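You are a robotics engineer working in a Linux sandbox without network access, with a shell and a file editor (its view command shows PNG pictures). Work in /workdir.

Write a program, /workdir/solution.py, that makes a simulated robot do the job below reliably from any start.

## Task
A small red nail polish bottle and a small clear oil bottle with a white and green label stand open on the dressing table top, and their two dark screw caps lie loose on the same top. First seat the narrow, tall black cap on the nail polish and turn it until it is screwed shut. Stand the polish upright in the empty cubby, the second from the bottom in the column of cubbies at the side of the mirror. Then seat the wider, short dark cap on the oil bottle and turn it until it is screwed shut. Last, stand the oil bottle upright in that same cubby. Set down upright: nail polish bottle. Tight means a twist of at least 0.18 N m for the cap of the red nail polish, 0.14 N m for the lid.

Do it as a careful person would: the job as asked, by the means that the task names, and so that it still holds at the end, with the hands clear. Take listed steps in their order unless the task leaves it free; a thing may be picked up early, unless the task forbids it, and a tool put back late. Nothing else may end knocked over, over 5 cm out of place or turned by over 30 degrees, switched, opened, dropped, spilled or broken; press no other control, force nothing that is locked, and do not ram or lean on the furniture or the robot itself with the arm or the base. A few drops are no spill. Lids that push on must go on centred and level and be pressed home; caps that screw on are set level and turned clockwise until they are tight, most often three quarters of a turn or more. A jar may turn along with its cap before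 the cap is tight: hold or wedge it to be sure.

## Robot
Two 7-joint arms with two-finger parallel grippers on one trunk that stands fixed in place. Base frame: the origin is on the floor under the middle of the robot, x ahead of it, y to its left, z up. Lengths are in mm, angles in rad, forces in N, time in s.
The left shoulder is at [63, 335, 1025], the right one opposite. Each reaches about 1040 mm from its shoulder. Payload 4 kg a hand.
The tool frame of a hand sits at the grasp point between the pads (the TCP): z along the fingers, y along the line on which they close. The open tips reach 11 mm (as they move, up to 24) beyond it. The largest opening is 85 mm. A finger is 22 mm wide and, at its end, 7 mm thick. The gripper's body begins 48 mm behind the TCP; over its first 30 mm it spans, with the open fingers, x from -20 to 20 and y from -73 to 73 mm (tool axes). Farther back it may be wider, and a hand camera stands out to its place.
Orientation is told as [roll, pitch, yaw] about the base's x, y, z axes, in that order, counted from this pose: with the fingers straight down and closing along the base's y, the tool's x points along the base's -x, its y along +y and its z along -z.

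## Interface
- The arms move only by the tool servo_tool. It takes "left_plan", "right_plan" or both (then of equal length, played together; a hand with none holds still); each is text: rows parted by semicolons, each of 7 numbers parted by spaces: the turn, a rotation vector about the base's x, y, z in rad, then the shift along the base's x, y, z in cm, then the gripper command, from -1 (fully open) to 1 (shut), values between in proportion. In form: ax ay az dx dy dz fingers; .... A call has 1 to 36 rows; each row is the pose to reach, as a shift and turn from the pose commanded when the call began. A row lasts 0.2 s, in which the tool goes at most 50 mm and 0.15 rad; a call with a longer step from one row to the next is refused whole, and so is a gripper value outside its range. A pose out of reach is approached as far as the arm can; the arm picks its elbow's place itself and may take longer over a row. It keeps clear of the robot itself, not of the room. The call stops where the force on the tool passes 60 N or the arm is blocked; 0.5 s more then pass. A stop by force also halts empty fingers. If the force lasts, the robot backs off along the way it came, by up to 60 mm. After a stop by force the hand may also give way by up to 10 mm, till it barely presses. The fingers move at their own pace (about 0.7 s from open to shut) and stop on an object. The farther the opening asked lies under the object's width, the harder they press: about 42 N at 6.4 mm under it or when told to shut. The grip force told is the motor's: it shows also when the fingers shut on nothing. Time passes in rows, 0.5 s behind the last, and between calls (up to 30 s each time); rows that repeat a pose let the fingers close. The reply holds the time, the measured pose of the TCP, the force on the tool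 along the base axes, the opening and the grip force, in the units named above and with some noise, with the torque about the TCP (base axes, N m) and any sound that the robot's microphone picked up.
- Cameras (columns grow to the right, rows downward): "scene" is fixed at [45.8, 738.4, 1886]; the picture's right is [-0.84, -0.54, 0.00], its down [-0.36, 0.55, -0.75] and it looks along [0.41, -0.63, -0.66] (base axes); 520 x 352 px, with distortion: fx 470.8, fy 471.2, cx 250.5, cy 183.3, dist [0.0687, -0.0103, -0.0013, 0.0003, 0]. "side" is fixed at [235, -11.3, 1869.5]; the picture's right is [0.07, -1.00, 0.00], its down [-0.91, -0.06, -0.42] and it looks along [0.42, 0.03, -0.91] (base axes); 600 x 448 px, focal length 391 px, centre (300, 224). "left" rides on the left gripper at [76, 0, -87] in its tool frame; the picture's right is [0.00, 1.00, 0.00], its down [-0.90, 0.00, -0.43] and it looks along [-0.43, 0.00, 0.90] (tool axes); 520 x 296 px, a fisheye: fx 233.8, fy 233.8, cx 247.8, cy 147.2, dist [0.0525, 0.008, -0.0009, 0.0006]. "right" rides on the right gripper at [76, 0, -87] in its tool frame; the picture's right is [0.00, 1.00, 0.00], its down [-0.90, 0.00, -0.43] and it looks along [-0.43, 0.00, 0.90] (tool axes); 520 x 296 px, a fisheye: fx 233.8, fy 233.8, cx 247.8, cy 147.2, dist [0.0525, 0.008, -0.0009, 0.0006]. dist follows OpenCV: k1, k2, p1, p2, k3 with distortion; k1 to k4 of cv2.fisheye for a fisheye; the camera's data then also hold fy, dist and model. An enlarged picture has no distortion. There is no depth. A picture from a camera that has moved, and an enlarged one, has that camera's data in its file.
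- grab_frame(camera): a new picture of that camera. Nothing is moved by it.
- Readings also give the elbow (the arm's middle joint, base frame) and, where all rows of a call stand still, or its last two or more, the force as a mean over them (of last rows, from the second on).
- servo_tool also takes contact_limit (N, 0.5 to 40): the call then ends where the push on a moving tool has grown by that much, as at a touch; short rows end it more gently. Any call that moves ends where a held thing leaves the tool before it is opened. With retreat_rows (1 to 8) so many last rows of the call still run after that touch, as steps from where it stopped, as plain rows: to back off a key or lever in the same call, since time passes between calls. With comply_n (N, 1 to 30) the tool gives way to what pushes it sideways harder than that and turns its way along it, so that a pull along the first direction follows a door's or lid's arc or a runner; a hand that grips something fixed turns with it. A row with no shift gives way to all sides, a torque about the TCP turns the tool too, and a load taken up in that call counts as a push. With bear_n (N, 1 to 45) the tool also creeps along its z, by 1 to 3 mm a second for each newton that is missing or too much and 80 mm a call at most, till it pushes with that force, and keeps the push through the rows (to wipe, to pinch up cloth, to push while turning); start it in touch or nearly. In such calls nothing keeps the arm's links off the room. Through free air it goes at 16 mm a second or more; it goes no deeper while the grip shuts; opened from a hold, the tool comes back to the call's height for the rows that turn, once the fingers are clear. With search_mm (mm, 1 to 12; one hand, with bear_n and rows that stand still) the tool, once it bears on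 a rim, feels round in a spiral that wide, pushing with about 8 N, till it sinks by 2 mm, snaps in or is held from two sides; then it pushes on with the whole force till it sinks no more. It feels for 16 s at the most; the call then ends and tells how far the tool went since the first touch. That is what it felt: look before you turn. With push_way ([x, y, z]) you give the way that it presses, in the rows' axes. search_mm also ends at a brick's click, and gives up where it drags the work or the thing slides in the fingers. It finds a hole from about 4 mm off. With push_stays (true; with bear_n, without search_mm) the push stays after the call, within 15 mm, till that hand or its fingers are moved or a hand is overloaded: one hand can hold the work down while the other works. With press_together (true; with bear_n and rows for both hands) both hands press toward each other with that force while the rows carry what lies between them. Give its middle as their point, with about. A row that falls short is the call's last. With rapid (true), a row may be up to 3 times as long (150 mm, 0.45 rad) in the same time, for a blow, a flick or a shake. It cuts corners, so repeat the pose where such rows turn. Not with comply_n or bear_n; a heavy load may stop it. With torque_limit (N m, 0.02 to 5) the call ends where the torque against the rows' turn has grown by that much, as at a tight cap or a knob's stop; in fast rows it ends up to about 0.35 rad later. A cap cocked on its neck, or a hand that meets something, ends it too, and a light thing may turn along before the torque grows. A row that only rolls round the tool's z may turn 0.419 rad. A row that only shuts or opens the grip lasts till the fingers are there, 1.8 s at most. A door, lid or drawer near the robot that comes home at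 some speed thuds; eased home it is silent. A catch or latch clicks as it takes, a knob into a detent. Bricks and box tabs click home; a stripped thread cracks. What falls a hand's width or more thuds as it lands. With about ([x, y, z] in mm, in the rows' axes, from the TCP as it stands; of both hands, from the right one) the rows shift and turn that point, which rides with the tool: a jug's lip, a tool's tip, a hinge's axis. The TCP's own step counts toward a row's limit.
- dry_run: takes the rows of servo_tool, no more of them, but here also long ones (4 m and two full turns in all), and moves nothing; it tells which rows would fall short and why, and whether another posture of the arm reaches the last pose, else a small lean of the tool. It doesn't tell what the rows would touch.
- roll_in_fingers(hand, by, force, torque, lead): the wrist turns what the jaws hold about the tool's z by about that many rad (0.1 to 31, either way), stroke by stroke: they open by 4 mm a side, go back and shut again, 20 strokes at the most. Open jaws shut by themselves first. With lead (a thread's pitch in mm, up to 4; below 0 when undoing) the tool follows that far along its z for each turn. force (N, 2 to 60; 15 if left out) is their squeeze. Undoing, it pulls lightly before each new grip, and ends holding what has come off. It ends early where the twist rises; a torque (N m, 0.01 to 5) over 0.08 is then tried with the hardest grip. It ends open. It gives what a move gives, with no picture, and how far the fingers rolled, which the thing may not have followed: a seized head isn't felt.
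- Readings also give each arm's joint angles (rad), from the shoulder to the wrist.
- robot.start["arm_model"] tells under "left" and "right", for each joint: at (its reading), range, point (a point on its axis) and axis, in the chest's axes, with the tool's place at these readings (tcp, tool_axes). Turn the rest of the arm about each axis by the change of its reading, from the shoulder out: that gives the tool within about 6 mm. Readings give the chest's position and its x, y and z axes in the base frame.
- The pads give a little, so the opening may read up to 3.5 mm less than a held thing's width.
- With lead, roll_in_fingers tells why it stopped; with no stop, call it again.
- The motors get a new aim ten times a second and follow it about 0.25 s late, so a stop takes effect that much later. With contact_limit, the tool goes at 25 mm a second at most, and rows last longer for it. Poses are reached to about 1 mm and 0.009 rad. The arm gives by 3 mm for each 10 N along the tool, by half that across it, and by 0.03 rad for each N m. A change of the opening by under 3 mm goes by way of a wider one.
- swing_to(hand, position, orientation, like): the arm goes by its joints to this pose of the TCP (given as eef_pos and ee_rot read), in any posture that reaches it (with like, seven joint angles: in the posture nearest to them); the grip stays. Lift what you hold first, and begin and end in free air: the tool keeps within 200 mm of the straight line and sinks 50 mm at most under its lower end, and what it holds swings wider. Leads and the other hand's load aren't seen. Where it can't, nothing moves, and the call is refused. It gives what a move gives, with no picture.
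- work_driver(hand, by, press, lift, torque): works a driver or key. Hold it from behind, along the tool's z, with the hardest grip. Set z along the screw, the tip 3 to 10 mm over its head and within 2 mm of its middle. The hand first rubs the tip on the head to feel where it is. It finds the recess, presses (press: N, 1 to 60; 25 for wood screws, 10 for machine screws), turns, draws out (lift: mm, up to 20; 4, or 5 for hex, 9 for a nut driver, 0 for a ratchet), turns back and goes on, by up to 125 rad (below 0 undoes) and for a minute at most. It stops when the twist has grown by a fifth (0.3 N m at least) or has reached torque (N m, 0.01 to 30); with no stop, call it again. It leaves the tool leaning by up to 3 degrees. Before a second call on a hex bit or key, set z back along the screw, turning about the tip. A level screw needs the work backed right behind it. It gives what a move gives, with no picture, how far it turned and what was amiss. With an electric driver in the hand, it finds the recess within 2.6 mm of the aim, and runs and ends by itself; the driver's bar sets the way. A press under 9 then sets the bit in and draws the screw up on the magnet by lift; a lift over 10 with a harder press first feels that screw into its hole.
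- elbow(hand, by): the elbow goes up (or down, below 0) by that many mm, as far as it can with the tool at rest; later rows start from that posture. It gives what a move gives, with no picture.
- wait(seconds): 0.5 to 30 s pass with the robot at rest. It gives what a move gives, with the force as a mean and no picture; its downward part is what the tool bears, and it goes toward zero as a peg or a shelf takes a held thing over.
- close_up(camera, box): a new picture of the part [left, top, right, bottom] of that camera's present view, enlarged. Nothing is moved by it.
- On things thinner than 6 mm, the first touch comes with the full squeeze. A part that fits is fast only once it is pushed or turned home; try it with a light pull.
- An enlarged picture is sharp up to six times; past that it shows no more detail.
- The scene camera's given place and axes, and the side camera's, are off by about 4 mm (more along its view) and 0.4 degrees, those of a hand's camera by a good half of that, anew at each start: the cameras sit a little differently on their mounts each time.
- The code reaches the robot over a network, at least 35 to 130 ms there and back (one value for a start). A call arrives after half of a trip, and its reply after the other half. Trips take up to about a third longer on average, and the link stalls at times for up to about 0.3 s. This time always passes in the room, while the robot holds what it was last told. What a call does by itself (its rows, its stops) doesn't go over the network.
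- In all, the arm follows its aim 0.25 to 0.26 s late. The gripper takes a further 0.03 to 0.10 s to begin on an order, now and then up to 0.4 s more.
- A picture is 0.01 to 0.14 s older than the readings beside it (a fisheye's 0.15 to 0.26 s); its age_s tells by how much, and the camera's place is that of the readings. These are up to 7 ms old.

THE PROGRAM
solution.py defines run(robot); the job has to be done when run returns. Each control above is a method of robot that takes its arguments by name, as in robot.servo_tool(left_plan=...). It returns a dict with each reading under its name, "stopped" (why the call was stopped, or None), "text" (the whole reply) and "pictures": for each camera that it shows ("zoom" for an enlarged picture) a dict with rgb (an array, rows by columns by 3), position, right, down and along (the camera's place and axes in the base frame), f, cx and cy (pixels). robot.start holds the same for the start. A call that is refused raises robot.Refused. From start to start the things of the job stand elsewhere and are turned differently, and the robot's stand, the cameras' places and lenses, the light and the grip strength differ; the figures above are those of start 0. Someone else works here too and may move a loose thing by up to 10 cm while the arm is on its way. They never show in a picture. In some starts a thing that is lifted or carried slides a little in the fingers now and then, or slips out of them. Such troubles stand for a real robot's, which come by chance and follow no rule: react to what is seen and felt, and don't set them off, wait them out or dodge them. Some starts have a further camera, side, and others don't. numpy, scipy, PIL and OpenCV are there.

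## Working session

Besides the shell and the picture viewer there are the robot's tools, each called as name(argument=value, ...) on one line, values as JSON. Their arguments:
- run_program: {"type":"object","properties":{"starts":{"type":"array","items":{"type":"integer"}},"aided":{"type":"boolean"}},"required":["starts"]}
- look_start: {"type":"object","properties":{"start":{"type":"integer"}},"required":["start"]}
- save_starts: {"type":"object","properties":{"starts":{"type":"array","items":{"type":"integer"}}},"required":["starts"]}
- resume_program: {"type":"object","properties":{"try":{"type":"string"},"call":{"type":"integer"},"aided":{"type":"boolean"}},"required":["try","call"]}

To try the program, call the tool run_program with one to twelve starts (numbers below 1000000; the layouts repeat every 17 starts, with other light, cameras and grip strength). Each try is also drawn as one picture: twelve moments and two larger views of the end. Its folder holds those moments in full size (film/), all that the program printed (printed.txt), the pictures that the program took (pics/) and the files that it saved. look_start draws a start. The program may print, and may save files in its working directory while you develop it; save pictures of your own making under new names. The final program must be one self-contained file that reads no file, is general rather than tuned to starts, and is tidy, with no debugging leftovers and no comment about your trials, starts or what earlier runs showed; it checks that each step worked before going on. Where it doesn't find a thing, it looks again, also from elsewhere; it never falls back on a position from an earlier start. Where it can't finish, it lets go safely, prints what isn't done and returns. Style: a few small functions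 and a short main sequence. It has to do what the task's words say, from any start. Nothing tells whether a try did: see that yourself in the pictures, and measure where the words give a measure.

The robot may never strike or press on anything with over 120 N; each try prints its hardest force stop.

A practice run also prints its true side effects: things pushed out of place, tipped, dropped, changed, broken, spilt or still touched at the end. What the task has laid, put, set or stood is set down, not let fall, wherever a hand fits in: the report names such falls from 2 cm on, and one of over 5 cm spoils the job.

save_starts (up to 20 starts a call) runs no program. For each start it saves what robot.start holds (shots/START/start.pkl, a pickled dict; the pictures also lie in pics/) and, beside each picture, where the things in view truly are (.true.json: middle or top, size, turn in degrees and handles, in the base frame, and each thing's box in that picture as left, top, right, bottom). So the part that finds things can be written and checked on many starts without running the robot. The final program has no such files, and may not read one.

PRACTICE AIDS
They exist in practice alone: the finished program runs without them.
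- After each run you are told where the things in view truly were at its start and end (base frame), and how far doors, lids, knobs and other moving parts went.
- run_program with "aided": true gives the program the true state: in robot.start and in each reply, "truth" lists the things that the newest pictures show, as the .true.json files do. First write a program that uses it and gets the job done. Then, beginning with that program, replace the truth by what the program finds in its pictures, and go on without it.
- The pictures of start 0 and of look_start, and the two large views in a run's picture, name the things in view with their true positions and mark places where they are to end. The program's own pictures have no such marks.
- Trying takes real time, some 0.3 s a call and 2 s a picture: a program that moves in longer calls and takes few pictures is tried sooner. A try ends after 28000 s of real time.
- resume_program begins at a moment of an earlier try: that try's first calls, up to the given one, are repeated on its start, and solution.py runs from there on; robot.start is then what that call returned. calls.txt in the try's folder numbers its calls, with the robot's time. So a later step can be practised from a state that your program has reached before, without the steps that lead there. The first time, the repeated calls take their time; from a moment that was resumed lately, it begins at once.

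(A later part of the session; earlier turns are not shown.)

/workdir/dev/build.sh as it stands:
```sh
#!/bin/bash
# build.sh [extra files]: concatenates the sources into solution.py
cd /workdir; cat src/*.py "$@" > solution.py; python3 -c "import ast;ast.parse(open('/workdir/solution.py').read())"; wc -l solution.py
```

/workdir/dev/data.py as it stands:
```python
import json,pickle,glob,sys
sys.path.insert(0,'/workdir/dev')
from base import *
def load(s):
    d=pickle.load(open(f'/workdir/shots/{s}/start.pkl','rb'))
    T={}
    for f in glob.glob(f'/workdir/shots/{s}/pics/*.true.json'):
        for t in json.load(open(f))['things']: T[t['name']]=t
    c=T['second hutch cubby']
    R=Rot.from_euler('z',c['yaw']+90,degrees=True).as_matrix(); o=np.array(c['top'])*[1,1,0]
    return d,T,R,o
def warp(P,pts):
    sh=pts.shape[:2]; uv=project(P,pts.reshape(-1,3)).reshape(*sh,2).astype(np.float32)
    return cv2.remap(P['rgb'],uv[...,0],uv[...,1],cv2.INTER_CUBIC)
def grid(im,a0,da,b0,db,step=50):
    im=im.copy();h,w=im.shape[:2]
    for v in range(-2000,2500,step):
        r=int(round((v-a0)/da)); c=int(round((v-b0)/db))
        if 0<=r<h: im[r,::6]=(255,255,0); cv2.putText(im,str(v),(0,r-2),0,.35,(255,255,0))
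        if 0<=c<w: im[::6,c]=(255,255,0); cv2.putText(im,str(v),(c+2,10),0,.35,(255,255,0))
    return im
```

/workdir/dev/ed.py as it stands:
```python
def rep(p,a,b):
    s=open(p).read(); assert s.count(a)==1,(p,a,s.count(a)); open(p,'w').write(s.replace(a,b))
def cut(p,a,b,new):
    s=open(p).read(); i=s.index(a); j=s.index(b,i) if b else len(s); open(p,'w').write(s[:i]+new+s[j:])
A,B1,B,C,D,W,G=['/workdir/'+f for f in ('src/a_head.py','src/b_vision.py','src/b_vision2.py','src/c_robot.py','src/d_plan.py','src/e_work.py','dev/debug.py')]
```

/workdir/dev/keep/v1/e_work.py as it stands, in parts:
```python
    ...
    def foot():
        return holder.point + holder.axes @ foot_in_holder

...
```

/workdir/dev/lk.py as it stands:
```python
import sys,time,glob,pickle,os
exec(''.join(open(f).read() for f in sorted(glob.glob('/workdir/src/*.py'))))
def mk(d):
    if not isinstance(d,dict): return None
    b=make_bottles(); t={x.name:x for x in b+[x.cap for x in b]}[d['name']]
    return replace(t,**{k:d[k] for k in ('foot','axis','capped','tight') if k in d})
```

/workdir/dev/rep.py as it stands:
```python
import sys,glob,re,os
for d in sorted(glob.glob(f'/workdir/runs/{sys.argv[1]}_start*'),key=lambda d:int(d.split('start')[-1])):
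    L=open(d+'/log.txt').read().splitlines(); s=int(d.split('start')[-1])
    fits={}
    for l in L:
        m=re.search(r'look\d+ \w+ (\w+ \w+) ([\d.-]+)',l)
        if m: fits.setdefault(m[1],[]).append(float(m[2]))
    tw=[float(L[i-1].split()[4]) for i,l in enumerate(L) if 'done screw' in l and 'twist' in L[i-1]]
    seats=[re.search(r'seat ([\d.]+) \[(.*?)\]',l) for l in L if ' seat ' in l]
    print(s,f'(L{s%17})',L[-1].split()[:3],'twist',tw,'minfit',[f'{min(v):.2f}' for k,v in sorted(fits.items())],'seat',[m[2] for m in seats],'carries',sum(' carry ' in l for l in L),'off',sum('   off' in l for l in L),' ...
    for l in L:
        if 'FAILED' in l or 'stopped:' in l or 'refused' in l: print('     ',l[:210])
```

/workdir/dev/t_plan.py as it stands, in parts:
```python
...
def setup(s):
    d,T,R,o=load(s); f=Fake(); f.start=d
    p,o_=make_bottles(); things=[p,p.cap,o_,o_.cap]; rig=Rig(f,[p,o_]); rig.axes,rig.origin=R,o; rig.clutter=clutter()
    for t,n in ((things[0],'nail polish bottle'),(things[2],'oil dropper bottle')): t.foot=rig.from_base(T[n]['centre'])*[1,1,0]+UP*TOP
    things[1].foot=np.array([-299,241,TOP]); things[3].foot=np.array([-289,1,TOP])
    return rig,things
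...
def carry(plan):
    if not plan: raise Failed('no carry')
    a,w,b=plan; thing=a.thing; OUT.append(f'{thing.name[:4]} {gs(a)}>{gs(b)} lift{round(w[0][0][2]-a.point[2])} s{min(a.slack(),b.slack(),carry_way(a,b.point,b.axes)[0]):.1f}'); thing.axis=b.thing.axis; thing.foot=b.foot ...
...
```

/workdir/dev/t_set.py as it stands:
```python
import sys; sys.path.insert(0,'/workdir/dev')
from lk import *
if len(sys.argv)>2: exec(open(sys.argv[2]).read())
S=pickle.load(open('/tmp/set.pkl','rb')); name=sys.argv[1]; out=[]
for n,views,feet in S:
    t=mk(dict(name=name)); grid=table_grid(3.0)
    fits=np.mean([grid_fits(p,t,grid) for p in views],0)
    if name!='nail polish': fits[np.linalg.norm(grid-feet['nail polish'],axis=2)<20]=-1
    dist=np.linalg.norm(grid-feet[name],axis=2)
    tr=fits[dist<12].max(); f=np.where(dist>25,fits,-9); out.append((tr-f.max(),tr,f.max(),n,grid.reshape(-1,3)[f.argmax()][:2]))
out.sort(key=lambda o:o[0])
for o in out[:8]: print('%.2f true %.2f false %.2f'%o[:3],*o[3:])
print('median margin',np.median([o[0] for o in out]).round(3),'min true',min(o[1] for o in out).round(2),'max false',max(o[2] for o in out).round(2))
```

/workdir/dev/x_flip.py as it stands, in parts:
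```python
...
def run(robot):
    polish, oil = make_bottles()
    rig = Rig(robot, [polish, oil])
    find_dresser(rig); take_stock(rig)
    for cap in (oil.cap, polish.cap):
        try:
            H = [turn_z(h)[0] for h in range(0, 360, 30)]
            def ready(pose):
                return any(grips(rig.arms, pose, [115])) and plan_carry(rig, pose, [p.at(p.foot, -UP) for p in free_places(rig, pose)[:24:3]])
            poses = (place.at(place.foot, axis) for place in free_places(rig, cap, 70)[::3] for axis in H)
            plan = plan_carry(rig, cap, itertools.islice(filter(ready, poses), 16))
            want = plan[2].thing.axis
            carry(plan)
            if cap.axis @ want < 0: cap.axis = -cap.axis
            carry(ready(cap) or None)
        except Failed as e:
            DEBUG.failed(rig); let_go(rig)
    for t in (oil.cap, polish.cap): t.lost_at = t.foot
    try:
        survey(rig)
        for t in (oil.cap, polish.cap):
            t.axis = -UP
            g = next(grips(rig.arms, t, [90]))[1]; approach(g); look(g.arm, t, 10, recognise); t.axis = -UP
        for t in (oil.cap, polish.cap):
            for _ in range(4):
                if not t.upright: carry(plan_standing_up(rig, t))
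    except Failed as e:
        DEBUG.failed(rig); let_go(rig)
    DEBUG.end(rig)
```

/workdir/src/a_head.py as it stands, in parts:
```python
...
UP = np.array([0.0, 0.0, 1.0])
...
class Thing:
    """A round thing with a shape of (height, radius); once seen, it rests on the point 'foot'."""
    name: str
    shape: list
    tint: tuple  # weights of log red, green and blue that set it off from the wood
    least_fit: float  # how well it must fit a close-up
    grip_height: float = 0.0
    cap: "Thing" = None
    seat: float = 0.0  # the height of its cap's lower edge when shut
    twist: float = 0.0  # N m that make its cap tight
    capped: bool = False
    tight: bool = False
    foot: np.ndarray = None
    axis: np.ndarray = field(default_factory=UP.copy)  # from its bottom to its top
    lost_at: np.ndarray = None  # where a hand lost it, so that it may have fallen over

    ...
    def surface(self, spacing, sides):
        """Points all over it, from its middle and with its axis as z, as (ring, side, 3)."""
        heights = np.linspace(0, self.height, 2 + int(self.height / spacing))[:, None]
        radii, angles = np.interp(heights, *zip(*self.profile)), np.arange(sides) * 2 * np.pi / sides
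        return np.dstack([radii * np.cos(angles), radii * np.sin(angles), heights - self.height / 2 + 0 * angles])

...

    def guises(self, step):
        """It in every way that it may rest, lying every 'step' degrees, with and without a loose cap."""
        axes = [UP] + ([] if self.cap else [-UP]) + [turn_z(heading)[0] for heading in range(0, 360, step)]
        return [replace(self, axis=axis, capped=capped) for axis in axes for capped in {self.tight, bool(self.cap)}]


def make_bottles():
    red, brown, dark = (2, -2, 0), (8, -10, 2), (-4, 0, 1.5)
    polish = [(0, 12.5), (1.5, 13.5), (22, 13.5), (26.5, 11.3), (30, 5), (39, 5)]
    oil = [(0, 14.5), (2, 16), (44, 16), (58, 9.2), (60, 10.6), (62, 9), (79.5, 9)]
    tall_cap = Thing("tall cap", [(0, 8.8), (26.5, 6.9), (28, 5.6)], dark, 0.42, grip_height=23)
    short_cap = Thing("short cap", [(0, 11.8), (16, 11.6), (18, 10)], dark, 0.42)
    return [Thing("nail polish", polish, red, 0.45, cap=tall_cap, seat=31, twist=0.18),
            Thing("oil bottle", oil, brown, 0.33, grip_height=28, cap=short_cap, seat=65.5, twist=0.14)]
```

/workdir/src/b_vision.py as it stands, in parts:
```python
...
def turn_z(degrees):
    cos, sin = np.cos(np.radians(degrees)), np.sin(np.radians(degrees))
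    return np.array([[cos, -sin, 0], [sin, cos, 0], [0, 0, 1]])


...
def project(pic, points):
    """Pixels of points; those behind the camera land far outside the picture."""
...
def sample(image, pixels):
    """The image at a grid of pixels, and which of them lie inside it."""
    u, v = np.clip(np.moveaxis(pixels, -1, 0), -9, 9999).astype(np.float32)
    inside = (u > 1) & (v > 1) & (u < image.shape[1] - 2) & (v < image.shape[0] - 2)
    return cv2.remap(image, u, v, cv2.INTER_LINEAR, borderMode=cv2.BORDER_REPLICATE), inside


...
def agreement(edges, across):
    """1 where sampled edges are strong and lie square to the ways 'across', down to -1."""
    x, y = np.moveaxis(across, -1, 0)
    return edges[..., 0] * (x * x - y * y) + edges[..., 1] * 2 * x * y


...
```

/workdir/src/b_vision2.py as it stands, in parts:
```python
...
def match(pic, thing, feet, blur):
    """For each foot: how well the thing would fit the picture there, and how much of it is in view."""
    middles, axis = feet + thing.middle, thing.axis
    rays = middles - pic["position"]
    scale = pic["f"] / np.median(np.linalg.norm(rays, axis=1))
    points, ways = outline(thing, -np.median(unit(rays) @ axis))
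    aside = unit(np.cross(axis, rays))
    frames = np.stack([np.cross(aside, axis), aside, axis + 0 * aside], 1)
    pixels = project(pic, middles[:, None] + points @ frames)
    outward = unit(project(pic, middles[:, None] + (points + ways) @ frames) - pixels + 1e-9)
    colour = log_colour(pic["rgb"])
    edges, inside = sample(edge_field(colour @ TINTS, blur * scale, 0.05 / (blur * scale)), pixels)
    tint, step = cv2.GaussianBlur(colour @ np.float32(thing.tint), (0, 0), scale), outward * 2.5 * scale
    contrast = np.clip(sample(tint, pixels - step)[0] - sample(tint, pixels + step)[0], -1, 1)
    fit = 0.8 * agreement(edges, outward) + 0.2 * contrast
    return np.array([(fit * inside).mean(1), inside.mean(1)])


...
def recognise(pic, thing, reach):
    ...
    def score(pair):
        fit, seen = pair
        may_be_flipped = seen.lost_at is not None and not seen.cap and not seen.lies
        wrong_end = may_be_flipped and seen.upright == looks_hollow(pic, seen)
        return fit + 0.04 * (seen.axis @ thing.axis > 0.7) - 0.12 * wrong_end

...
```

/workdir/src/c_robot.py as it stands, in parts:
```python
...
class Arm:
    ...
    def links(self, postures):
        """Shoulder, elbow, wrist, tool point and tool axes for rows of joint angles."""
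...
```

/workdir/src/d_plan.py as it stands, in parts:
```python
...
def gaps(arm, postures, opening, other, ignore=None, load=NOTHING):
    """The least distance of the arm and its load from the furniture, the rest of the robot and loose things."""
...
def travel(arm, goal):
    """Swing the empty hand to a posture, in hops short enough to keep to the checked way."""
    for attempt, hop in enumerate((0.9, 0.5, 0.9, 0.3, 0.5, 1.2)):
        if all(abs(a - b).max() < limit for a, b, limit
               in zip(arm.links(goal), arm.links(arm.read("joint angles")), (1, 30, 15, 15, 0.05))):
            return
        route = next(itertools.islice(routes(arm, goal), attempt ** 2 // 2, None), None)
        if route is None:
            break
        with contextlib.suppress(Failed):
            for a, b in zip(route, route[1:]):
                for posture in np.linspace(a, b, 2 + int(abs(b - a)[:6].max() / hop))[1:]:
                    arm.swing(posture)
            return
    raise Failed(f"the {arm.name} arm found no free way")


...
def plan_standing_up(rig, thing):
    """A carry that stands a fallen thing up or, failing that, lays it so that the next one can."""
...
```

View /tmp/m.png

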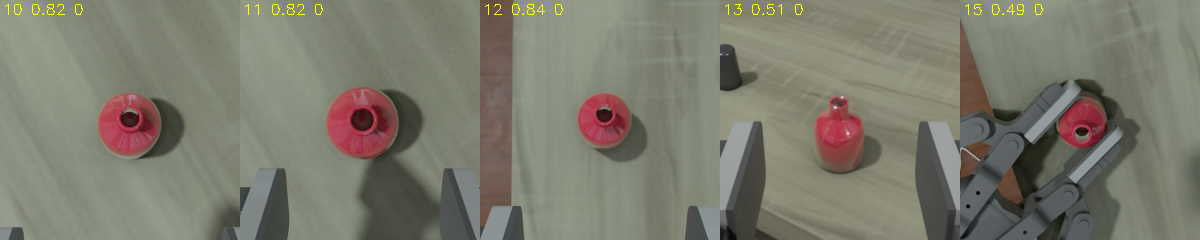

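```bash
cd /workdir; cat > /tmp/e.py <<'E'
import sys; sys.path.insert(0,'/workdir/dev')
from ed import *
rep(A,'''    least_fit: float  # how well it must fit a close-up
''','''    least_fit: float  # how well it must fit a close-up
    reddest: float = 0.4  # the most that log red exceeds log green on its body
''')
rep(A,'''Thing("nail polish", polish, red, 0.45, cap''','''Thing("nail polish", polish, red, 0.45, reddest=9, cap''')
cut(A,'    def guises(','\n\ndef make_bottles','''    def guises(self, step):
        """It in every way that it may rest, lying every 'step' degrees; also with and without a cap in doubt."""
        axes = [UP] + ([] if self.cap else [-UP]) + [turn_z(heading)[0] for heading in range(0, 360, step)]
        doubt = self.cap and not self.tight and (self.capped or self.cap.lost_at is not None)
        return [replace(self, axis=axis, capped=capped)
                for axis in axes for capped in ((False, True) if doubt else (self.capped,))]
''')
rep(B,'''    fit = 0.8 * agreement(edges, outward) + 0.2 * contrast
    return np.array([(fit * inside).mean(1), inside.mean(1)])''','''    body = project(pic, middles[:, None] + (thing.surface(7, 4)[1:-2] * [0.5, 0.5, 1]).reshape(-1, 3) @ frames)
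    too_red = (sample(colour[..., 0] - colour[..., 1], body)[0] > thing.reddest).mean(1)
    fit = (0.8 * agreement(edges, outward) + 0.2 * contrast) * np.minimum(1.3 - too_red, 1)[:, None] ** 2
    return np.array([(fit * inside).mean(1), inside.mean(1)])''')
rep(B,'''0.04 * (seen.axis @ thing.axis > 0.7) - 0.12''','''0.04 * (seen.axis @ thing.axis > 0.7 and seen.capped == thing.capped) - 0.12''')
rep(W,'''        for _ in range(4):
            if not thing.upright:
                carry(plan_standing_up(rig, thing))
''','''        for _ in range(4):
            if not thing.upright:
                carry(plan_standing_up(rig, thing))
        thing.lost_at = None
''')
E
python3 /tmp/e.py; for n in 'oil bottle' 'short cap'; do echo $n; OMP_NUM_THREADS=1 python3 dev/t_set.py "$n" | sed -n '1,4p;9p' & done; wait
cat > dev/t_fit.py <<'E'
import sys; sys.path.insert(0,'/workdir/dev')
from lk import *
out=[]
for f in sorted(glob.glob('/workdir/runs/019_*/look*.pkl')+glob.glob('/workdir/runs/02*/look*.pkl')):
    pic,old,seen,fit,T=pickle.load(open(f,'rb'))
    if seen['name']!=sys.argv[1]: continue
    t=mk(seen); false=bool(T) and np.linalg.norm((T[0][0]-t.foot)[:2])>15
    out.append((false,fit,match(pic,t,t.foot[None],0.6)[0][0],f[14:]))
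print('FALSE',[(round(o[1],2).item(),round(o[2],2).item()) for o in out if o[0]])
print('lowest true',[(round(o[1],2).item(),round(o[2],2).item(),o[3]) for o in sorted([o for o in out if not o[0]],key=lambda o:o[2])[:8]])
print('most lost',[(round(o[1],2).item(),round(o[2],2).item(),o[3]) for o in sorted([o for o in out if not o[0]],key=lambda o:o[2]-o[1])[:4]])
E
python3 dev/t_fit.py 'oil bottle'
```

```text
oil bottle
short cap
0.15 true 0.36 false 0.20 022_start114 [ -85. -101.]
0.20 true 0.46 false 0.26 019_start107 [-157.  550.]
0.22 true 0.42 false 0.20 018_start12 [-118.  268.]
0.22 true 0.41 false 0.19 022_start108 [-67. 271.]
median margin 0.305 min true 0.36 max false 0.26
0.22 true 0.65 false 0.43 018_start8 [-295.  238.]
0.24 true 0.62 false 0.38 022_start108 [-64. 277.]
0.25 true 0.62 false 0.37 018_start9 [-295.  238.]
0.25 true 0.64 false 0.39 019_start108 [-67. 277.]
median margin 0.337 min true 0.6 max false 0.43
FALSE [(0.22, 0.16), (0.17, 0.19), (0.39, 0.15), (0.26, 0.14), (0.27, 0.1), (0.28, 0.24), (0.36, 0.14), (0.4, 0.09), (0.38, 0.08), (0.34, 0.09), (0.26, 0.24), (0.36, 0.08), (0.41, 0.11), (0.39, 0.08), (0.26, 0.16), (0.17, 0.15)]
lowest true [(0.29, 0.29, '022_start114/look01.pkl'), (0.45, 0.31, '019_start102/look27.pkl'), (0.32, 0.33, '019_start108/look20.pkl'), (0.56, 0.33, '019_start106/look34.pkl'), (0.61, 0.38, '019_start104/look34.pkl'), (0.6, 0.39, '019_start16/look22.pkl'), (0.63, 0.39, '019_start16/look25.pkl'), (0.64, 0.39, '019_start106/look32.pkl')]
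most lost [(0.65, 0.39, '019_start111/look25.pkl'), (0.64, 0.39, '019_start106/look32.pkl'), (0.66, 0.41, '019_start111/look28.pkl'), (0.63, 0.39, '019_start16/look25.pkl')]
```

```bash
cd /workdir; cat > /tmp/v.py <<'E'
import sys; sys.path.insert(0,'/workdir/dev')
from t_plan import *
import re,json
for f in sorted(glob.glob('/workdir/runs/02[2-9]*/log.txt')):
    for l in open(f):
        if 'refused' in l:
            h=re.search(r'moved (\w+)',l)[1]; a=[np.array(json.loads(x)) for x in re.findall(r'\[.*?\]',l)]
            s=int(f.split('start')[1].split('/')[0]); rig,things=setup(s%17); arm=rig.arms[h=='right']
            cur=a[h=='right']; oth=a[h!='right']; goal=a[2]
            P=np.linspace(cur,goal,6); L=arm.links(P); base=lambda p:(p@rig.axes.T+rig.origin).round().astype(int).tolist()
            print(s,h,cur,'->',goal,'tcp',base(L[3][0]),base(L[3][-1]),'elbow',base(L[1][-1]),'gaps',np.round(list(gaps(arm,P,50,oth))[:2]))
E
python3 /tmp/v.py
```

```text
104 right [-0.13 -0.78  0.05  2.19  0.09  1.37 -0.02] -> [-0.08 -1.26  0.02  2.43  0.15  1.31 -0.09] tcp [180, -384, 1085] [136, -386, 1034] elbow [-337, -303, 1153] gaps [258. 224.]
104 right [-0.13 -0.78  0.05  2.19  0.09  1.37 -0.02] -> [-0.11 -0.82  0.05  2.28  0.24  1.75 -0.19] tcp [180, -384, 1085] [35, -404, 1044] elbow [-243, -301, 1312] gaps [258. 224.]
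106 left [ 1.37  1.24 -0.02  1.25 -1.72 -1.49  0.65] -> [ 1.02  1.38 -0.02  1.62 -1.71 -1.93  0.84] tcp [469, -164, 858] [515, 139, 890] elbow [279, -18, 1105] gaps [29. 30.]
108 right [-0.05 -0.15  0.04  2.41  0.48  0.87 -0.03] -> [-0.16 -0.42  0.    2.43 -0.05  1.68  0.03] tcp [253, -461, 951] [18, -311, 1012] elbow [-106, -307, 1409] gaps [103. 220.]
108 left [ 0.89  1.11 -0.07  1.71 -2.4  -1.6   0.55] -> [ 0.57  0.88 -0.05  2.43 -2.82 -1.36  0.4 ] tcp [378, 245, 838] [100, 420, 964] elbow [338, 155, 1293] gaps [76. 69.]
112 right [ 0.21 -0.27  0.03  2.07 -0.58  0.58  0.35] -> [-0.12 -0.73  0.    2.43 -0.12  1.35  0.21] tcp [454, -169, 1163] [127, -306, 992] elbow [-216, -301, 1338] gaps [170. 225.]
112 right [ 1.05  0.18 -0.    1.33 -1.76 -0.98  1.36] -> [ 0.92  0.37  0.03  1.54 -0.97 -1.21  1.  ] tcp [563, 29, 1420] [626, -10, 1433] elbow [155, -213, 1417] gaps [ 96. 128.]
112 right [ 1.13  0.14 -0.08  1.2  -1.73 -0.99  1.35] -> [ 1.05  0.25 -0.    1.33 -1.3  -1.04  1.18] tcp [498, 78, 1510] [573, 37, 1500] elbow [115, -244, 1433] gaps [168.  89.]
112 right [ 1.09  0.12 -0.12  1.39 -1.93 -1.07  1.28] -> [ 0.87  0.34 -0.06  1.6  -1.1  -1.19  1.  ] tcp [489, 59, 1372] [627, -23, 1383] elbow [154, -227, 1422] gaps [89. 90.]
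114 right [ 0.92 -0.09  0.13  1.88 -0.4  -0.12  0.06] -> [ 0.99  0.13 -0.    1.91 -0.64 -1.02  0.27] tcp [482, 63, 1341] [510, 60, 1415] elbow [93, -289, 1442] gaps [114. 141.]
```

```bash
cd /workdir; python3 - <<'E'
import sys; sys.path.insert(0,'/workdir/dev')
from ed import *
rep(D,'enumerate((0.9, 0.5, 0.9, 0.3, 0.5, 1.2))','enumerate((0.9, 0.5, 1.2, 0.3) * 2)')
E
mkdir -p dev/keep/v3; cp src/* dev/keep/v3/; dev/build.sh dev/debug.py; stat -c '%y %n' runs/022_start{108,115}/{ck000.pkl,log.txt}
```

```text
1314 solution.py
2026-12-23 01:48:52.452978301 +0000 runs/022_start108/ck000.pkl
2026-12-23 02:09:13.071899385 +0000 runs/022_start108/log.txt
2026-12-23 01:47:37.469003189 +0000 runs/022_start115/ck000.pkl
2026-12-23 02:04:36.630477275 +0000 runs/022_start115/log.txt
```

run_program(starts=[108,116,117,118,119,120,121,122,123,124,125,126], aided=true)

```text
start 108: the program ran to its end; ended at 645 s after 313 calls; force stops 0; side effects: none; picture: runs/023_start108/film.png
truly, at the start (base frame, mm): nail polish bottle middle [595.0, 102.0, 769.0], turned -144.0 degrees; second hutch cubby top [734.0, -141.0, 1078.0], turned -135.0 degrees; oil dropper bottle middle [537.0, 141.0, 790.0], turned -72.0 degrees; hair spray can middle [707.0, -198.0, 1377.0], turned -135.0 degrees; lid middle [707.0, -198.0, 1444.0], turned -135.0 degrees; hand cream tube middle [709.0, -143.0, 977.0], turned -115.0 degrees
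truly, at the end (base frame, mm): nail polish bottle middle [749.0, -98.0, 1097.0], turned 134.0 degrees; second hutch cubby top [734.0, -141.0, 1078.0], turned -135.0 degrees; oil dropper bottle middle [704.0, -136.0, 1118.0], turned -120.0 degrees
truly, parts that move: water spray pump slides from 0 (shut) to 5 (open) mm: -0 at the start, -0 to -0 on the way, -0 at the end; upper dressing table drawer slides from 0 (shut) to 265 (open) mm: 0 at the start, 0 to 0 on the way, 0 at the end; lower dressing table drawer slides from 0 (shut) to 265 (open) mm: 0 at the start, 0 to 0 on the way, 0 at the end; white roller drum turns from 0 (shut) to 360 (open) degrees: -1.6 at the start, -1.6 to -1.6 on the way, -1.6 at the end; wide dressing table drawer slides from 0 (shut) to 265 (open) mm: 0 at the start, 0 to 0 on the way, 0 at the end; hair pin case lid turns from 0 (shut) to 115 (open) degrees: -0 at the start, -0 to -0 on the way, -0 at the end; bare refill drum turns from 0 (shut) to 360 (open) degrees: 0 at the start, 0 to 0 on the way, 0 at the end

start 116: the program ran to its end; ended at 451 s after 272 calls; force stops 0; side effects: none; picture: runs/023_start116/film.png
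truly, at the start (base frame, mm): nail polish bottle middle [725.0, 248.0, 769.0], turned 151.0 degrees; second hutch cubby top [734.0, -212.0, 1078.0], turned -135.0 degrees; oil dropper bottle middle [608.0, 103.0, 790.0], turned 37.0 degrees; hair spray can middle [707.0, -269.0, 1377.0], turned -135.0 degrees; lid middle [707.0, -269.0, 1444.0], turned -135.0 degrees
truly, at the end (base frame, mm): nail polish bottle middle [751.0, -166.0, 1097.0], turned 114.0 degrees; second hutch cubby top [734.0, -212.0, 1078.0], turned -135.0 degrees; oil dropper bottle middle [710.0, -209.0, 1118.0], turned -9.0 degrees
truly, parts that move: water spray pump slides from 0 (shut) to 5 (open) mm: -0 at the start, -0 to -0 on the way, -0 at the end; white roller drum turns from 0 (shut) to 360 (open) degrees: -1.6 at the start, -1.6 to -1.6 on the way, -1.6 at the end; wide dressing table drawer slides from 0 (shut) to 265 (open) mm: 0 at the start, 0 to 0 on the way, 0 at the end; upper dressing table drawer slides from 0 (shut) to 265 (open) mm: 0 at the start, 0 to 0 on the way, 0 at the end; hair pin case lid turns from 0 (shut) to 115 (open) degrees: -0 at the start, -0 to -0 on the way, -0 at the end; bare refill drum turns from 0 (shut) to 360 (open) degrees: 0 at the start, 0 to 0 on the way, 0 at the end; lower dressing table drawer slides from 0 (shut) to 265 (open) mm: 0 at the start, 0 to 0 on the way, 0 at the end

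start 117: the program ran to its end; ended at 559 s after 296 calls; force stops 0; side effects: none; picture: runs/023_start117/film.png
truly, at the start (base frame, mm): nail polish bottle middle [704.0, 95.0, 769.0], turned 92.0 degrees; second hutch cubby top [805.0, -212.0, 1078.0], turned -135.0 degrees; oil dropper bottle middle [825.0, 134.0, 790.0], turned -20.0 degrees
truly, at the end (base frame, mm): nail polish bottle middle [824.0, -169.0, 1097.0], turned 33.0 degrees; second hutch cubby top [805.0, -212.0, 1078.0], turned -135.0 degrees; oil dropper bottle middle [781.0, -211.0, 1118.0], turned -64.0 degrees
truly, parts that move: white roller drum turns from 0 (shut) to 360 (open) degrees: -1.6 at the start, -1.6 to -1.6 on the way, -1.6 at the end; wide dressing table drawer slides from 0 (shut) to 265 (open) mm: 0 at the start, 0 to 0 on the way, 0 at the end; upper dressing table drawer slides from 0 (shut) to 265 (open) mm: 0 at the start, 0 to 0 on the way, 0 at the end; hair pin case lid turns from 0 (shut) to 115 (open) degrees: -0 at the start, -0 to -0 on the way, -0 at the end; lower dressing table drawer slides from 0 (shut) to 265 (open) mm: 0 at the start, 0 to 0 on the way, 0 at the end; water spray pump slides from 0 (shut) to 5 (open) mm: -0 at the start, -0 to -0 on the way, -0 at the end

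start 118: the program ran to its end; ended at 625 s after 314 calls; force stops 0; side effects: none; picture: runs/023_start118/film.png
truly, at the start (base frame, mm): nail polish bottle middle [491.0, 18.0, 769.0], turned -48.0 degrees; second hutch cubby top [734.0, -212.0, 1078.0], turned -135.0 degrees; oil dropper bottle middle [559.0, 32.0, 790.0], turned -154.0 degrees; hair spray can middle [707.0, -269.0, 1377.0], turned -135.0 degrees; lid middle [707.0, -269.0, 1444.0], turned -135.0 degrees
truly, at the end (base frame, mm): nail polish bottle middle [754.0, -160.0, 1097.0], turned -84.0 degrees; second hutch cubby top [734.0, -212.0, 1078.0], turned -135.0 degrees; oil dropper bottle middle [717.0, -207.0, 1118.0], turned 175.0 degrees
truly, parts that move: water spray pump slides from 0 (shut) to 5 (open) mm: -0 at the start, -0 to -0 on the way, -0 at the end; upper dressing table drawer slides from 0 (shut) to 265 (open) mm: 0 at the start, 0 to 0 on the way, 0 at the end; lower dressing table drawer slides from 0 (shut) to 265 (open) mm: 0 at the start, 0 to 0 on the way, 0 at the end; white roller drum turns from 0 (shut) to 360 (open) degrees: -1.6 at the start, -1.6 to -1.6 on the way, -1.6 at the end; hair pin case lid turns from 0 (shut) to 115 (open) degrees: -0 at the start, -0 to -0 on the way, -0 at the end; wide dressing table drawer slides from 0 (shut) to 265 (open) mm: 0 at the start, 0 to 0 on the way, 0 at the end
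Trying again: the right hand does not hold the nail polish.

start 119: the program ran to its end; ended at 699 s after 374 calls; force stops 0; side effects: none; picture: runs/023_start119/film.png
truly, at the start (base frame, mm): nail polish bottle middle [531.0, 66.0, 769.0], turned -34.0 degrees; second hutch cubby top [819.0, -81.0, 1078.0], turned -90.0 degrees; oil dropper bottle middle [475.0, 166.0, 790.0], turned -129.0 degrees
truly, at the end (base frame, mm): nail polish bottle middle [800.0, -126.0, 1097.0], turned -64.0 degrees; second hutch cubby top [819.0, -81.0, 1078.0], turned -90.0 degrees; oil dropper bottle middle [804.0, -64.0, 1118.0], turned -161.0 degrees
truly, parts that move: water spray pump slides from 0 (shut) to 5 (open) mm: -0 at the start, -0 to -0 on the way, -0 at the end; upper dressing table drawer slides from 0 (shut) to 265 (open) mm: 0 at the start, 0 to 0 on the way, 0 at the end; white roller drum turns from 0 (shut) to 360 (open) degrees: -1.6 at the start, -1.6 to -1.6 on the way, -1.6 at the end; lower dressing table drawer slides from 0 (shut) to 265 (open) mm: 0 at the start, 0 to 0 on the way, 0 at the end; wide dressing table drawer slides from 0 (shut) to 265 (open) mm: 0 at the start, 0 to 0 on the way, 0 at the end; hair pin case lid turns from 0 (shut) to 115 (open) degrees: -0 at the start, -0 to -0 on the way, -0 at the end; scent pump slides from 0 (shut) to 2 (open) mm: -0 at the start, -0 to -0 on the way, -0 at the end; serum pump slides from 0 (shut) to 7 (open) mm: -0 at the start, -0 to -0 on the way, -0 at the end
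Trying again: the nail polish is not where it was expected.

start 120: the program ran to its end; ended at 600 s after 312 calls; force stops 0; side effects: none; picture: runs/023_start120/film.png
truly, at the start (base frame, mm): nail polish bottle middle [877.0, 109.0, 769.0], turned 105.0 degrees; second hutch cubby top [805.0, -212.0, 1078.0], turned -135.0 degrees; oil dropper bottle middle [818.0, -83.0, 790.0], turned -3.0 degrees
truly, at the end (base frame, mm): nail polish bottle middle [821.0, -167.0, 1097.0], turned 88.0 degrees; second hutch cubby top [805.0, -212.0, 1078.0], turned -135.0 degrees; oil dropper bottle middle [777.0, -204.0, 1118.0], turned -61.0 degrees
truly, parts that move: water spray pump slides from 0 (shut) to 5 (open) mm: -0 at the start, -0 to -0 on the way, -0 at the end; white roller drum turns from 0 (shut) to 360 (open) degrees: -1.6 at the start, -1.6 to -1.6 on the way, -1.6 at the end; hair pin case lid turns from 0 (shut) to 115 (open) degrees: -0 at the start, -0 to -0 on the way, -0 at the end; upper dressing table drawer slides from 0 (shut) to 265 (open) mm: 0 at the start, 0 to 0 on the way, 0 at the end; wide dressing table drawer slides from 0 (shut) to 265 (open) mm: 0 at the start, 0 to 0 on the way, 0 at the end; lower dressing table drawer slides from 0 (shut) to 265 (open) mm: 0 at the start, 0 to 0 on the way, 0 at the end

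start 121: the program ran to its end; ended at 546 s after 279 calls; force stops 0; side effects: none; picture: runs/023_start121/film.png
truly, at the start (base frame, mm): nail polish bottle middle [641.0, -122.0, 769.0], turned 147.0 degrees; second hutch cubby top [734.0, -212.0, 1078.0], turned -135.0 degrees; oil dropper bottle middle [745.0, 7.0, 790.0], turned 164.0 degrees; hair spray can middle [707.0, -269.0, 1377.0], turned -135.0 degrees; lid middle [707.0, -269.0, 1444.0], turned -135.0 degrees
truly, at the end (base frame, mm): nail polish bottle middle [751.0, -170.0, 1097.0], turned -139.0 degrees; second hutch cubby top [734.0, -212.0, 1078.0], turned -135.0 degrees; oil dropper bottle middle [707.0, -208.0, 1118.0], turned 120.0 degrees
truly, parts that move: upper dressing table drawer slides from 0 (shut) to 265 (open) mm: 0 at the start, 0 to 0 on the way, 0 at the end; lower dressing table drawer slides from 0 (shut) to 265 (open) mm: 0 at the start, 0 to 0 on the way, 0 at the end; water spray pump slides from 0 (shut) to 5 (open) mm: -0 at the start, -0 to -0 on the way, -0 at the end; white roller drum turns from 0 (shut) to 360 (open) degrees: -1.6 at the start, -1.6 to -1.6 on the way, -1.6 at the end; hair pin case lid turns from 0 (shut) to 115 (open) degrees: -0 at the start, -0 to -0 on the way, -0 at the end; wide dressing table drawer slides from 0 (shut) to 265 (open) mm: 0 at the start, 0 to 0 on the way, 0 at the end

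start 122: the program ran to its end; ended at 754 s after 381 calls; force stops 0; side effects: none; picture: runs/023_start122/film.png
truly, at the start (base frame, mm): nail polish bottle middle [804.0, 90.0, 769.0], turned 14.0 degrees; second hutch cubby top [805.0, -212.0, 1078.0], turned -135.0 degrees; oil dropper bottle middle [675.0, 45.0, 790.0], turned 120.0 degrees
truly, at the end (base frame, mm): nail polish bottle middle [826.0, -167.0, 1097.0], turned -2.0 degrees; second hutch cubby top [805.0, -212.0, 1078.0], turned -135.0 degrees; oil dropper bottle middle [781.0, -214.0, 1118.0], turned 70.0 degrees
truly, parts that move: white roller drum turns from 0 (shut) to 360 (open) degrees: -1.6 at the start, -1.6 to -1.6 on the way, -1.6 at the end; upper dressing table drawer slides from 0 (shut) to 265 (open) mm: 0 at the start, 0 to 0 on the way, 0 at the end; hair pin case lid turns from 0 (shut) to 115 (open) degrees: -0 at the start, -0 to -0 on the way, -0 at the end; water spray pump slides from 0 (shut) to 5 (open) mm: -0 at the start, -0 to -0 on the way, -0 at the end; wide dressing table drawer slides from 0 (shut) to 265 (open) mm: 0 at the start, 0 to 0 on the way, 0 at the end; lower dressing table drawer slides from 0 (shut) to 265 (open) mm: 0 at the start, 0 to 0 on the way, 0 at the end
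Trying again: the nail polish is not where it was expected.
Trying again: the left hand was stopped: stopped in row 8 (left hand): the held thing left the tool; the commanded pose is now the measured one.
Trying again: the left hand was stopped: stopped in row 1 (left hand): the held thing left the tool; the commanded pose is now the measured one.

start 123: the program ran to its end; ended at 526 s after 282 calls; force stops 0; side effects: none; picture: runs/023_start123/film.png
truly, at the start (base frame, mm): nail polish bottle middle [816.0, 57.0, 769.0], turned -131.0 degrees; second hutch cubby top [734.0, -212.0, 1078.0], turned -135.0 degrees; oil dropper bottle middle [574.0, -141.0, 790.0], turned -148.0 degrees; hair spray can middle [707.0, -269.0, 1377.0], turned -135.0 degrees; lid middle [707.0, -269.0, 1444.0], turned -135.0 degrees
truly, at the end (base frame, mm): nail polish bottle middle [750.0, -171.0, 1097.0], turned -170.0 degrees; second hutch cubby top [734.0, -212.0, 1078.0], turned -135.0 degrees; oil dropper bottle middle [699.0, -217.0, 1118.0], turned 166.0 degrees
truly, parts that move: water spray pump slides from 0 (shut) to 5 (open) mm: -0 at the start, -0 to -0 on the way, -0 at the end; hair pin case lid turns from 0 (shut) to 115 (open) degrees: -0 at the start, -0 to -0 on the way, -0 at the end; upper dressing table drawer slides from 0 (shut) to 265 (open) mm: 0 at the start, 0 to 0 on the way, 0 at the end; white roller drum turns from 0 (shut) to 360 (open) degrees: -1.6 at the start, -1.6 to -1.6 on the way, -1.6 at the end; wide dressing table drawer slides from 0 (shut) to 265 (open) mm: 0 at the start, 0 to 0 on the way, 0 at the end; lower dressing table drawer slides from 0 (shut) to 265 (open) mm: 0 at the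 start, 0 to 0 on the way, 0 at the end

start 124: the program ran to its end; ended at 613 s after 348 calls; force stops 0; side effects: none; picture: runs/023_start124/film.png
truly, at the start (base frame, mm): nail polish bottle middle [479.0, 20.0, 769.0], turned -15.0 degrees; second hutch cubby top [769.0, -181.0, 1078.0], turned -90.0 degrees; oil dropper bottle middle [483.0, -239.0, 790.0], turned 49.0 degrees; shampoo cap middle [749.0, -34.0, 1048.0], turned -30.0 degrees; water spray pump middle [753.0, 42.0, 1045.0], slid to -0.0 (shut 0.0, open 5.0); lotion cap middle [728.0, -112.0, 1024.0], turned -50.0 degrees
truly, at the end (base frame, mm): nail polish bottle middle [755.0, -137.0, 1097.0], turned -96.0 degrees; second hutch cubby top [769.0, -181.0, 1078.0], turned -90.0 degrees; oil dropper bottle middle [747.0, -198.0, 1118.0], turned 77.0 degrees
truly, parts that move: water spray pump slides from 0 (shut) to 5 (open) mm: -0 at the start, -0 to -0 on the way, -0 at the end; scent pump slides from 0 (shut) to 2 (open) mm: -0 at the start, -0 to -0 on the way, -0 at the end; white roller drum turns from 0 (shut) to 360 (open) degrees: -1.6 at the start, -1.6 to -1.6 on the way, -1.6 at the end; hair pin case lid turns from 0 (shut) to 115 (open) degrees: -0 at the start, -0 to -0 on the way, -0 at the end; upper dressing table drawer slides from 0 (shut) to 265 (open) mm: 0 at the start, 0 to 0 on the way, 0 at the end; wide dressing table drawer slides from 0 (shut) to 265 (open) mm: 0 at the start, 0 to 0 on the way, 0 at the end; lower dressing table drawer slides from 0 (shut) to 265 (open) mm: 0 at the start, 0 to 0 on the way, 0 at the end; serum pump slides from 0 (shut) to 7 (open) mm: -0 at the start, -0 to -0 on the way, -0 at the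 end
Trying again: the tall cap has moved.

start 125: the program ran to its end; ended at 563 s after 280 calls; force stops 0; side effects: none; picture: runs/023_start125/film.png
truly, at the start (base frame, mm): nail polish bottle middle [595.0, 102.0, 769.0], turned -144.0 degrees; second hutch cubby top [734.0, -141.0, 1078.0], turned -135.0 degrees; oil dropper bottle middle [537.0, 141.0, 790.0], turned -72.0 degrees; hair spray can middle [707.0, -198.0, 1377.0], turned -135.0 degrees; lid middle [707.0, -198.0, 1444.0], turned -135.0 degrees
truly, at the end (base frame, mm): nail polish bottle middle [756.0, -100.0, 1097.0], turned 142.0 degrees; second hutch cubby top [734.0, -141.0, 1078.0], turned -135.0 degrees; oil dropper bottle middle [709.0, -140.0, 1118.0], turned -117.0 degrees
truly, parts that move: water spray pump slides from 0 (shut) to 5 (open) mm: -0 at the start, -0 to -0 on the way, -0 at the end; upper dressing table drawer slides from 0 (shut) to 265 (open) mm: 0 at the start, 0 to 0 on the way, 0 at the end; lower dressing table drawer slides from 0 (shut) to 265 (open) mm: 0 at the start, 0 to 0 on the way, 0 at the end; white roller drum turns from 0 (shut) to 360 (open) degrees: -1.6 at the start, -1.6 to -1.6 on the way, -1.6 at the end; wide dressing table drawer slides from 0 (shut) to 265 (open) mm: 0 at the start, 0 to 0 on the way, 0 at the end; hair pin case lid turns from 0 (shut) to 115 (open) degrees: -0 at the start, -0 to -0 on the way, -0 at the end

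start 126: the program ran to its end; ended at 602 s after 306 calls; force stops 0; side effects: none; picture: runs/023_start126/film.png
truly, at the start (base frame, mm): nail polish bottle middle [738.0, -76.0, 769.0], turned 168.0 degrees; second hutch cubby top [734.0, -212.0, 1078.0], turned -135.0 degrees; oil dropper bottle middle [604.0, 116.0, 790.0], turned -20.0 degrees; hair spray can middle [707.0, -269.0, 1377.0], turned -135.0 degrees; lid middle [707.0, -269.0, 1444.0], turned -135.0 degrees
truly, at the end (base frame, mm): nail polish bottle middle [761.0, -165.0, 1097.0], turned -155.0 degrees; second hutch cubby top [734.0, -212.0, 1078.0], turned -135.0 degrees; oil dropper bottle middle [719.0, -207.0, 1118.0], turned -61.0 degrees
truly, parts that move: white roller drum turns from 0 (shut) to 360 (open) degrees: -1.6 at the start, -1.6 to -1.6 on the way, -1.6 at the end; upper dressing table drawer slides from 0 (shut) to 265 (open) mm: 0 at the start, 0 to 0 on the way, 0 at the end; hair pin case lid turns from 0 (shut) to 115 (open) degrees: -0 at the start, -0 to -0 on the way, -0 at the end; lower dressing table drawer slides from 0 (shut) to 265 (open) mm: 0 at the start, 0 to 0 on the way, 0 at the end; water spray pump slides from 0 (shut) to 5 (open) mm: -0 at the start, -0 to -0 on the way, -0 at the end; wide dressing table drawer slides from 0 (shut) to 265 (open) mm: 0 at the start, 0 to 0 on the way, 0 at the end
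```

```bash
cd /workdir; python3 dev/rep.py 023 | grep -v refused | cut -c1-230; grep -c refused runs/023_*/log.txt | tr '\n' ' '; for s in 118 124; do echo == $s; grep -B8 -A3 FAILED runs/023_start$s/log.txt | cut -c1-170; done
```

```text
108 (L6) ['#313', '645s', 'r922'] twist [0.258, 0.208] minfit ['0.66', '0.49', '0.71', '0.63'] seat ['-0.43, -0.87, -1.95', '1.12, -0.18, -12.69'] carries 4 off 7 strokes 6
116 (L14) ['#272', '450s', 'r715'] twist [0.267, 0.207] minfit ['0.66', '0.53', '0.69', '0.64'] seat ['0.14, -0.58, -4.89', '-0.08, 0.05, -11.11'] carries 2 off 15 strokes 6
117 (L15) ['#296', '559s', 'r819'] twist [0.265, 0.242] minfit ['0.63', '0.50', '0.71', '0.68'] seat ['-1.21, -0.22, -4.85', '-0.18, -0.01, -11.25'] carries 4 off 7 strokes 6
118 (L16) ['#314', '625s', 'r914'] twist [0.277, 0.203] minfit ['0.67', '0.45', '0.65', '0.62'] seat ['0.91, -1.29, -5.23', '-0.68, -0.08, -10.93'] carries 3 off 1 strokes 6
      #32 67s r93 FAILED the right hand does not hold the nail polish ['screw_shut', 'grasp', 'check_grip']
119 (L0) ['#373', '699s', 'r1039'] twist [0.252, 0.232] minfit ['0.04', '0.52', '0.67', '0.74'] seat ['0.42, -0.94, -5.13', '0.87, 0.03, -11.0'] carries 4 off 4 strokes 6
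      #33 66s r103 FAILED the nail polish is not where it was expected ['screw_shut', 'grasp', 'look']
120 (L1) ['#312', '600s', 'r868'] twist [0.272, 0.213] minfit ['0.67', '0.47', '0.70', '0.62'] seat ['-1.14, 0.51, -5.07', '0.29, 0.8, -11.11'] carries 5 off 16 strokes 6
121 (L2) ['#279', '546s', 'r834'] twist [0.282, 0.21] minfit ['0.62', '0.57', '0.72', '0.67'] seat ['-0.64, -0.6, -5.1', '-0.09, -0.23, -11.1'] carries 4 off 5 strokes 6
122 (L3) ['#381', '754s', 'r1112'] twist [0.257, 0.212] minfit ['0.09', '0.53', '0.62', '0.66'] seat ['-1.49, -0.61, -3.14', '0.34, -0.27, -10.86'] carries 6 off 13 strokes 6
      #31 78s r148 FAILED the nail polish is not where it was expected ['screw_shut', 'arrange', 'carry', 'grasp', 'look']
      #67 153s r263    stopped: stopped in row 8 (left hand): the held thing left the tool; the commanded pose is now the measured one
      #67 153s r263 FAILED the left hand was stopped: stopped in row 8 (left hand): the held thing left the tool; the commanded pose is now the measured one ['screw_shut', 'arrange', 'carry', 'follow', 'move']
      #129 300s r480    stopped: stopped in row 1 (left hand): the held thing left the tool; the commanded pose is now the measured one
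      #129 300s r480 FAILED the left hand was stopped: stopped in row 1 (left hand): the held thing left the tool; the commanded pose is now the measured one ['screw_shut', 'arrange', 'carry', 'follow', 'move']
123 (L4) ['#282', '526s', 'r761'] twist [0.262, 0.198] minfit ['0.63', '0.50', '0.70', '0.67'] seat ['-1.42, -0.56, -4.91', '0.19, -0.32, -11.25'] carries 3 off 10 strokes 6
124 (L5) ['#347', '613s', 'r969'] twist [0.057, 0.228] minfit ['0.67', '0.47', '0.66', '0.53'] seat ['-0.08, 0.46, -4.7', '-0.44, -0.17, -11.19'] carries 4 off 7 strokes 6
      #32 64s r118 FAILED the tall cap has moved ['take_stock', 'take_stock', 'carry', 'grasp']
125 (L6) ['#280', '563s', 'r873'] twist [0.27, 0.207] minfit ['0.66', '0.51', '0.70', '0.66'] seat ['-0.42, -0.57, -5.01', '-0.8, 0.05, -11.08'] carries 4 off 5 strokes 6
126 (L7) ['#306', '602s', 'r856'] twist [0.28, 0.205] minfit ['0.65', '0.54', '0.68', '0.64'] seat ['-0.66, -0.91, -5.2', '-0.01, 0.54, -9.97'] carries 4 off 10 strokes 6
runs/023_start108/log.txt:0 runs/023_start116/log.txt:0 runs/023_start117/log.txt:0 runs/023_start118/log.txt:0 runs/023_start119/log.txt:1 runs/023_start120/log.txt:0 runs/023_start121/log.txt:0 runs/023_start122/log.txt:0 runs/023_start123/log.txt:0 runs/023_start124/log.txt:1 runs/023_start125/log.txt:0 runs/023_start126/log.txt:0 == 118
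#17 37s r58 look1 right oil bottle 0.678 [-295.5, 43.2, 750.0] moved [-0.5, 0.2] err [-2.44, 3.05] 790.000 0  REC
#17 37s r60 likely tall cap [-298.0, 235.0, 750.0] 0.724
#19 42s r67 look2 right tall cap 0.817 [-298.6, 234.5, 750.0] moved [-0.6, -0.5]  REC
#19 42s r68 likely short cap [-289.0, -5.0, 750.0] 0.707
#21 46s r76 look3 right short cap 0.665 [-288.8, -4.8, 750.0] moved [0.2, 0.2] err [-2.78, 3.13] 759.000 0  REC
#21 46s r76 plan <right [-334.  -14.] h0 d10 b-1> <left [-334.  -14.] h0 d90 b1> <left [-299.  234.] h30 d90 b1>
#27 60s r87 look4 right nail polish 0.808 [-333.0, -17.1, 750.0] moved [0.8, -3.6] err [-1.72, 0.7] 769.000 0  
#30 63s r90 look5 right nail polish 0.786 [-334.2, -17.9, 750.0] moved [-1.2, -0.8] err [-2.92, -0.1] 769.000 0  
#32 67s r93 FAILED the right hand does not hold the nail polish ['screw_shut', 'grasp', 'check_grip']
#52 100s r132 likely nail polish [-334.0, -80.0, 750.0] 0.647
#54 104s r137 look6 right nail polish 0.801 [-333.4, -77.2, 750.0] moved [0.6, 2.8] err [-2.88, 2.33] 769.000 0  REC
#54 104s r140 likely oil bottle [-295.0, 40.0, 750.0] 0.477
== 124
#19 37s r71 look1 right oil bottle 0.619 [-286.2, -53.6, 750.0] moved [2.8, -0.6] err [-1.6, 3.77] 790.000 0  REC
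#19 37s r73 likely tall cap [-301.0, 244.0, 750.0] 0.379
#21 42s r84 look2 right tall cap 0.525 [-298.9, 253.9, 750.0] moved [2.1, 9.9] axis [0.45, -0.89, 0.0]  REC
#21 42s r90 likely short cap [-292.0, 4.0, 750.0] 0.548
#23 47s r97 look3 right short cap 0.705 [-288.4, 5.3, 750.0] moved [3.6, 1.3] err [-1.09, 3.65] 759.000 0  REC
#23 47s r102 carry tall cap <right [-299.  254.] h-63 d115 b1> <right [-284.  282.] h-45 d25 b1>
#29 61s r113 look4 right tall cap 0.731 [-295.7, 247.9, 750.0] moved [3.2, -6.0] err [0.43, 6.21] 764.000 0 axis [0.5, -0.87, 0.0]  
#32 64s r118 look5 right tall cap 0.611 [-300.9, 254.7, 750.0] moved [-5.2, 6.8] err [-4.77, 13.01] 764.000 0 axis [0.5, -0.87, 0.0]  
#32 64s r118 FAILED the tall cap has moved ['take_stock', 'take_stock', 'carry', 'grasp']
#48 98s r153 likely nail polish [-289.0, 205.0, 750.0] 0.675
#50 101s r160 look6 right nail polish 0.874 [-284.7, 204.8, 750.0] moved [4.3, -0.2] err [4.31, -1.4] 769.000 0  REC
#50 101s r162 likely oil bottle [-289.0, -56.0, 750.0] 0.411
```

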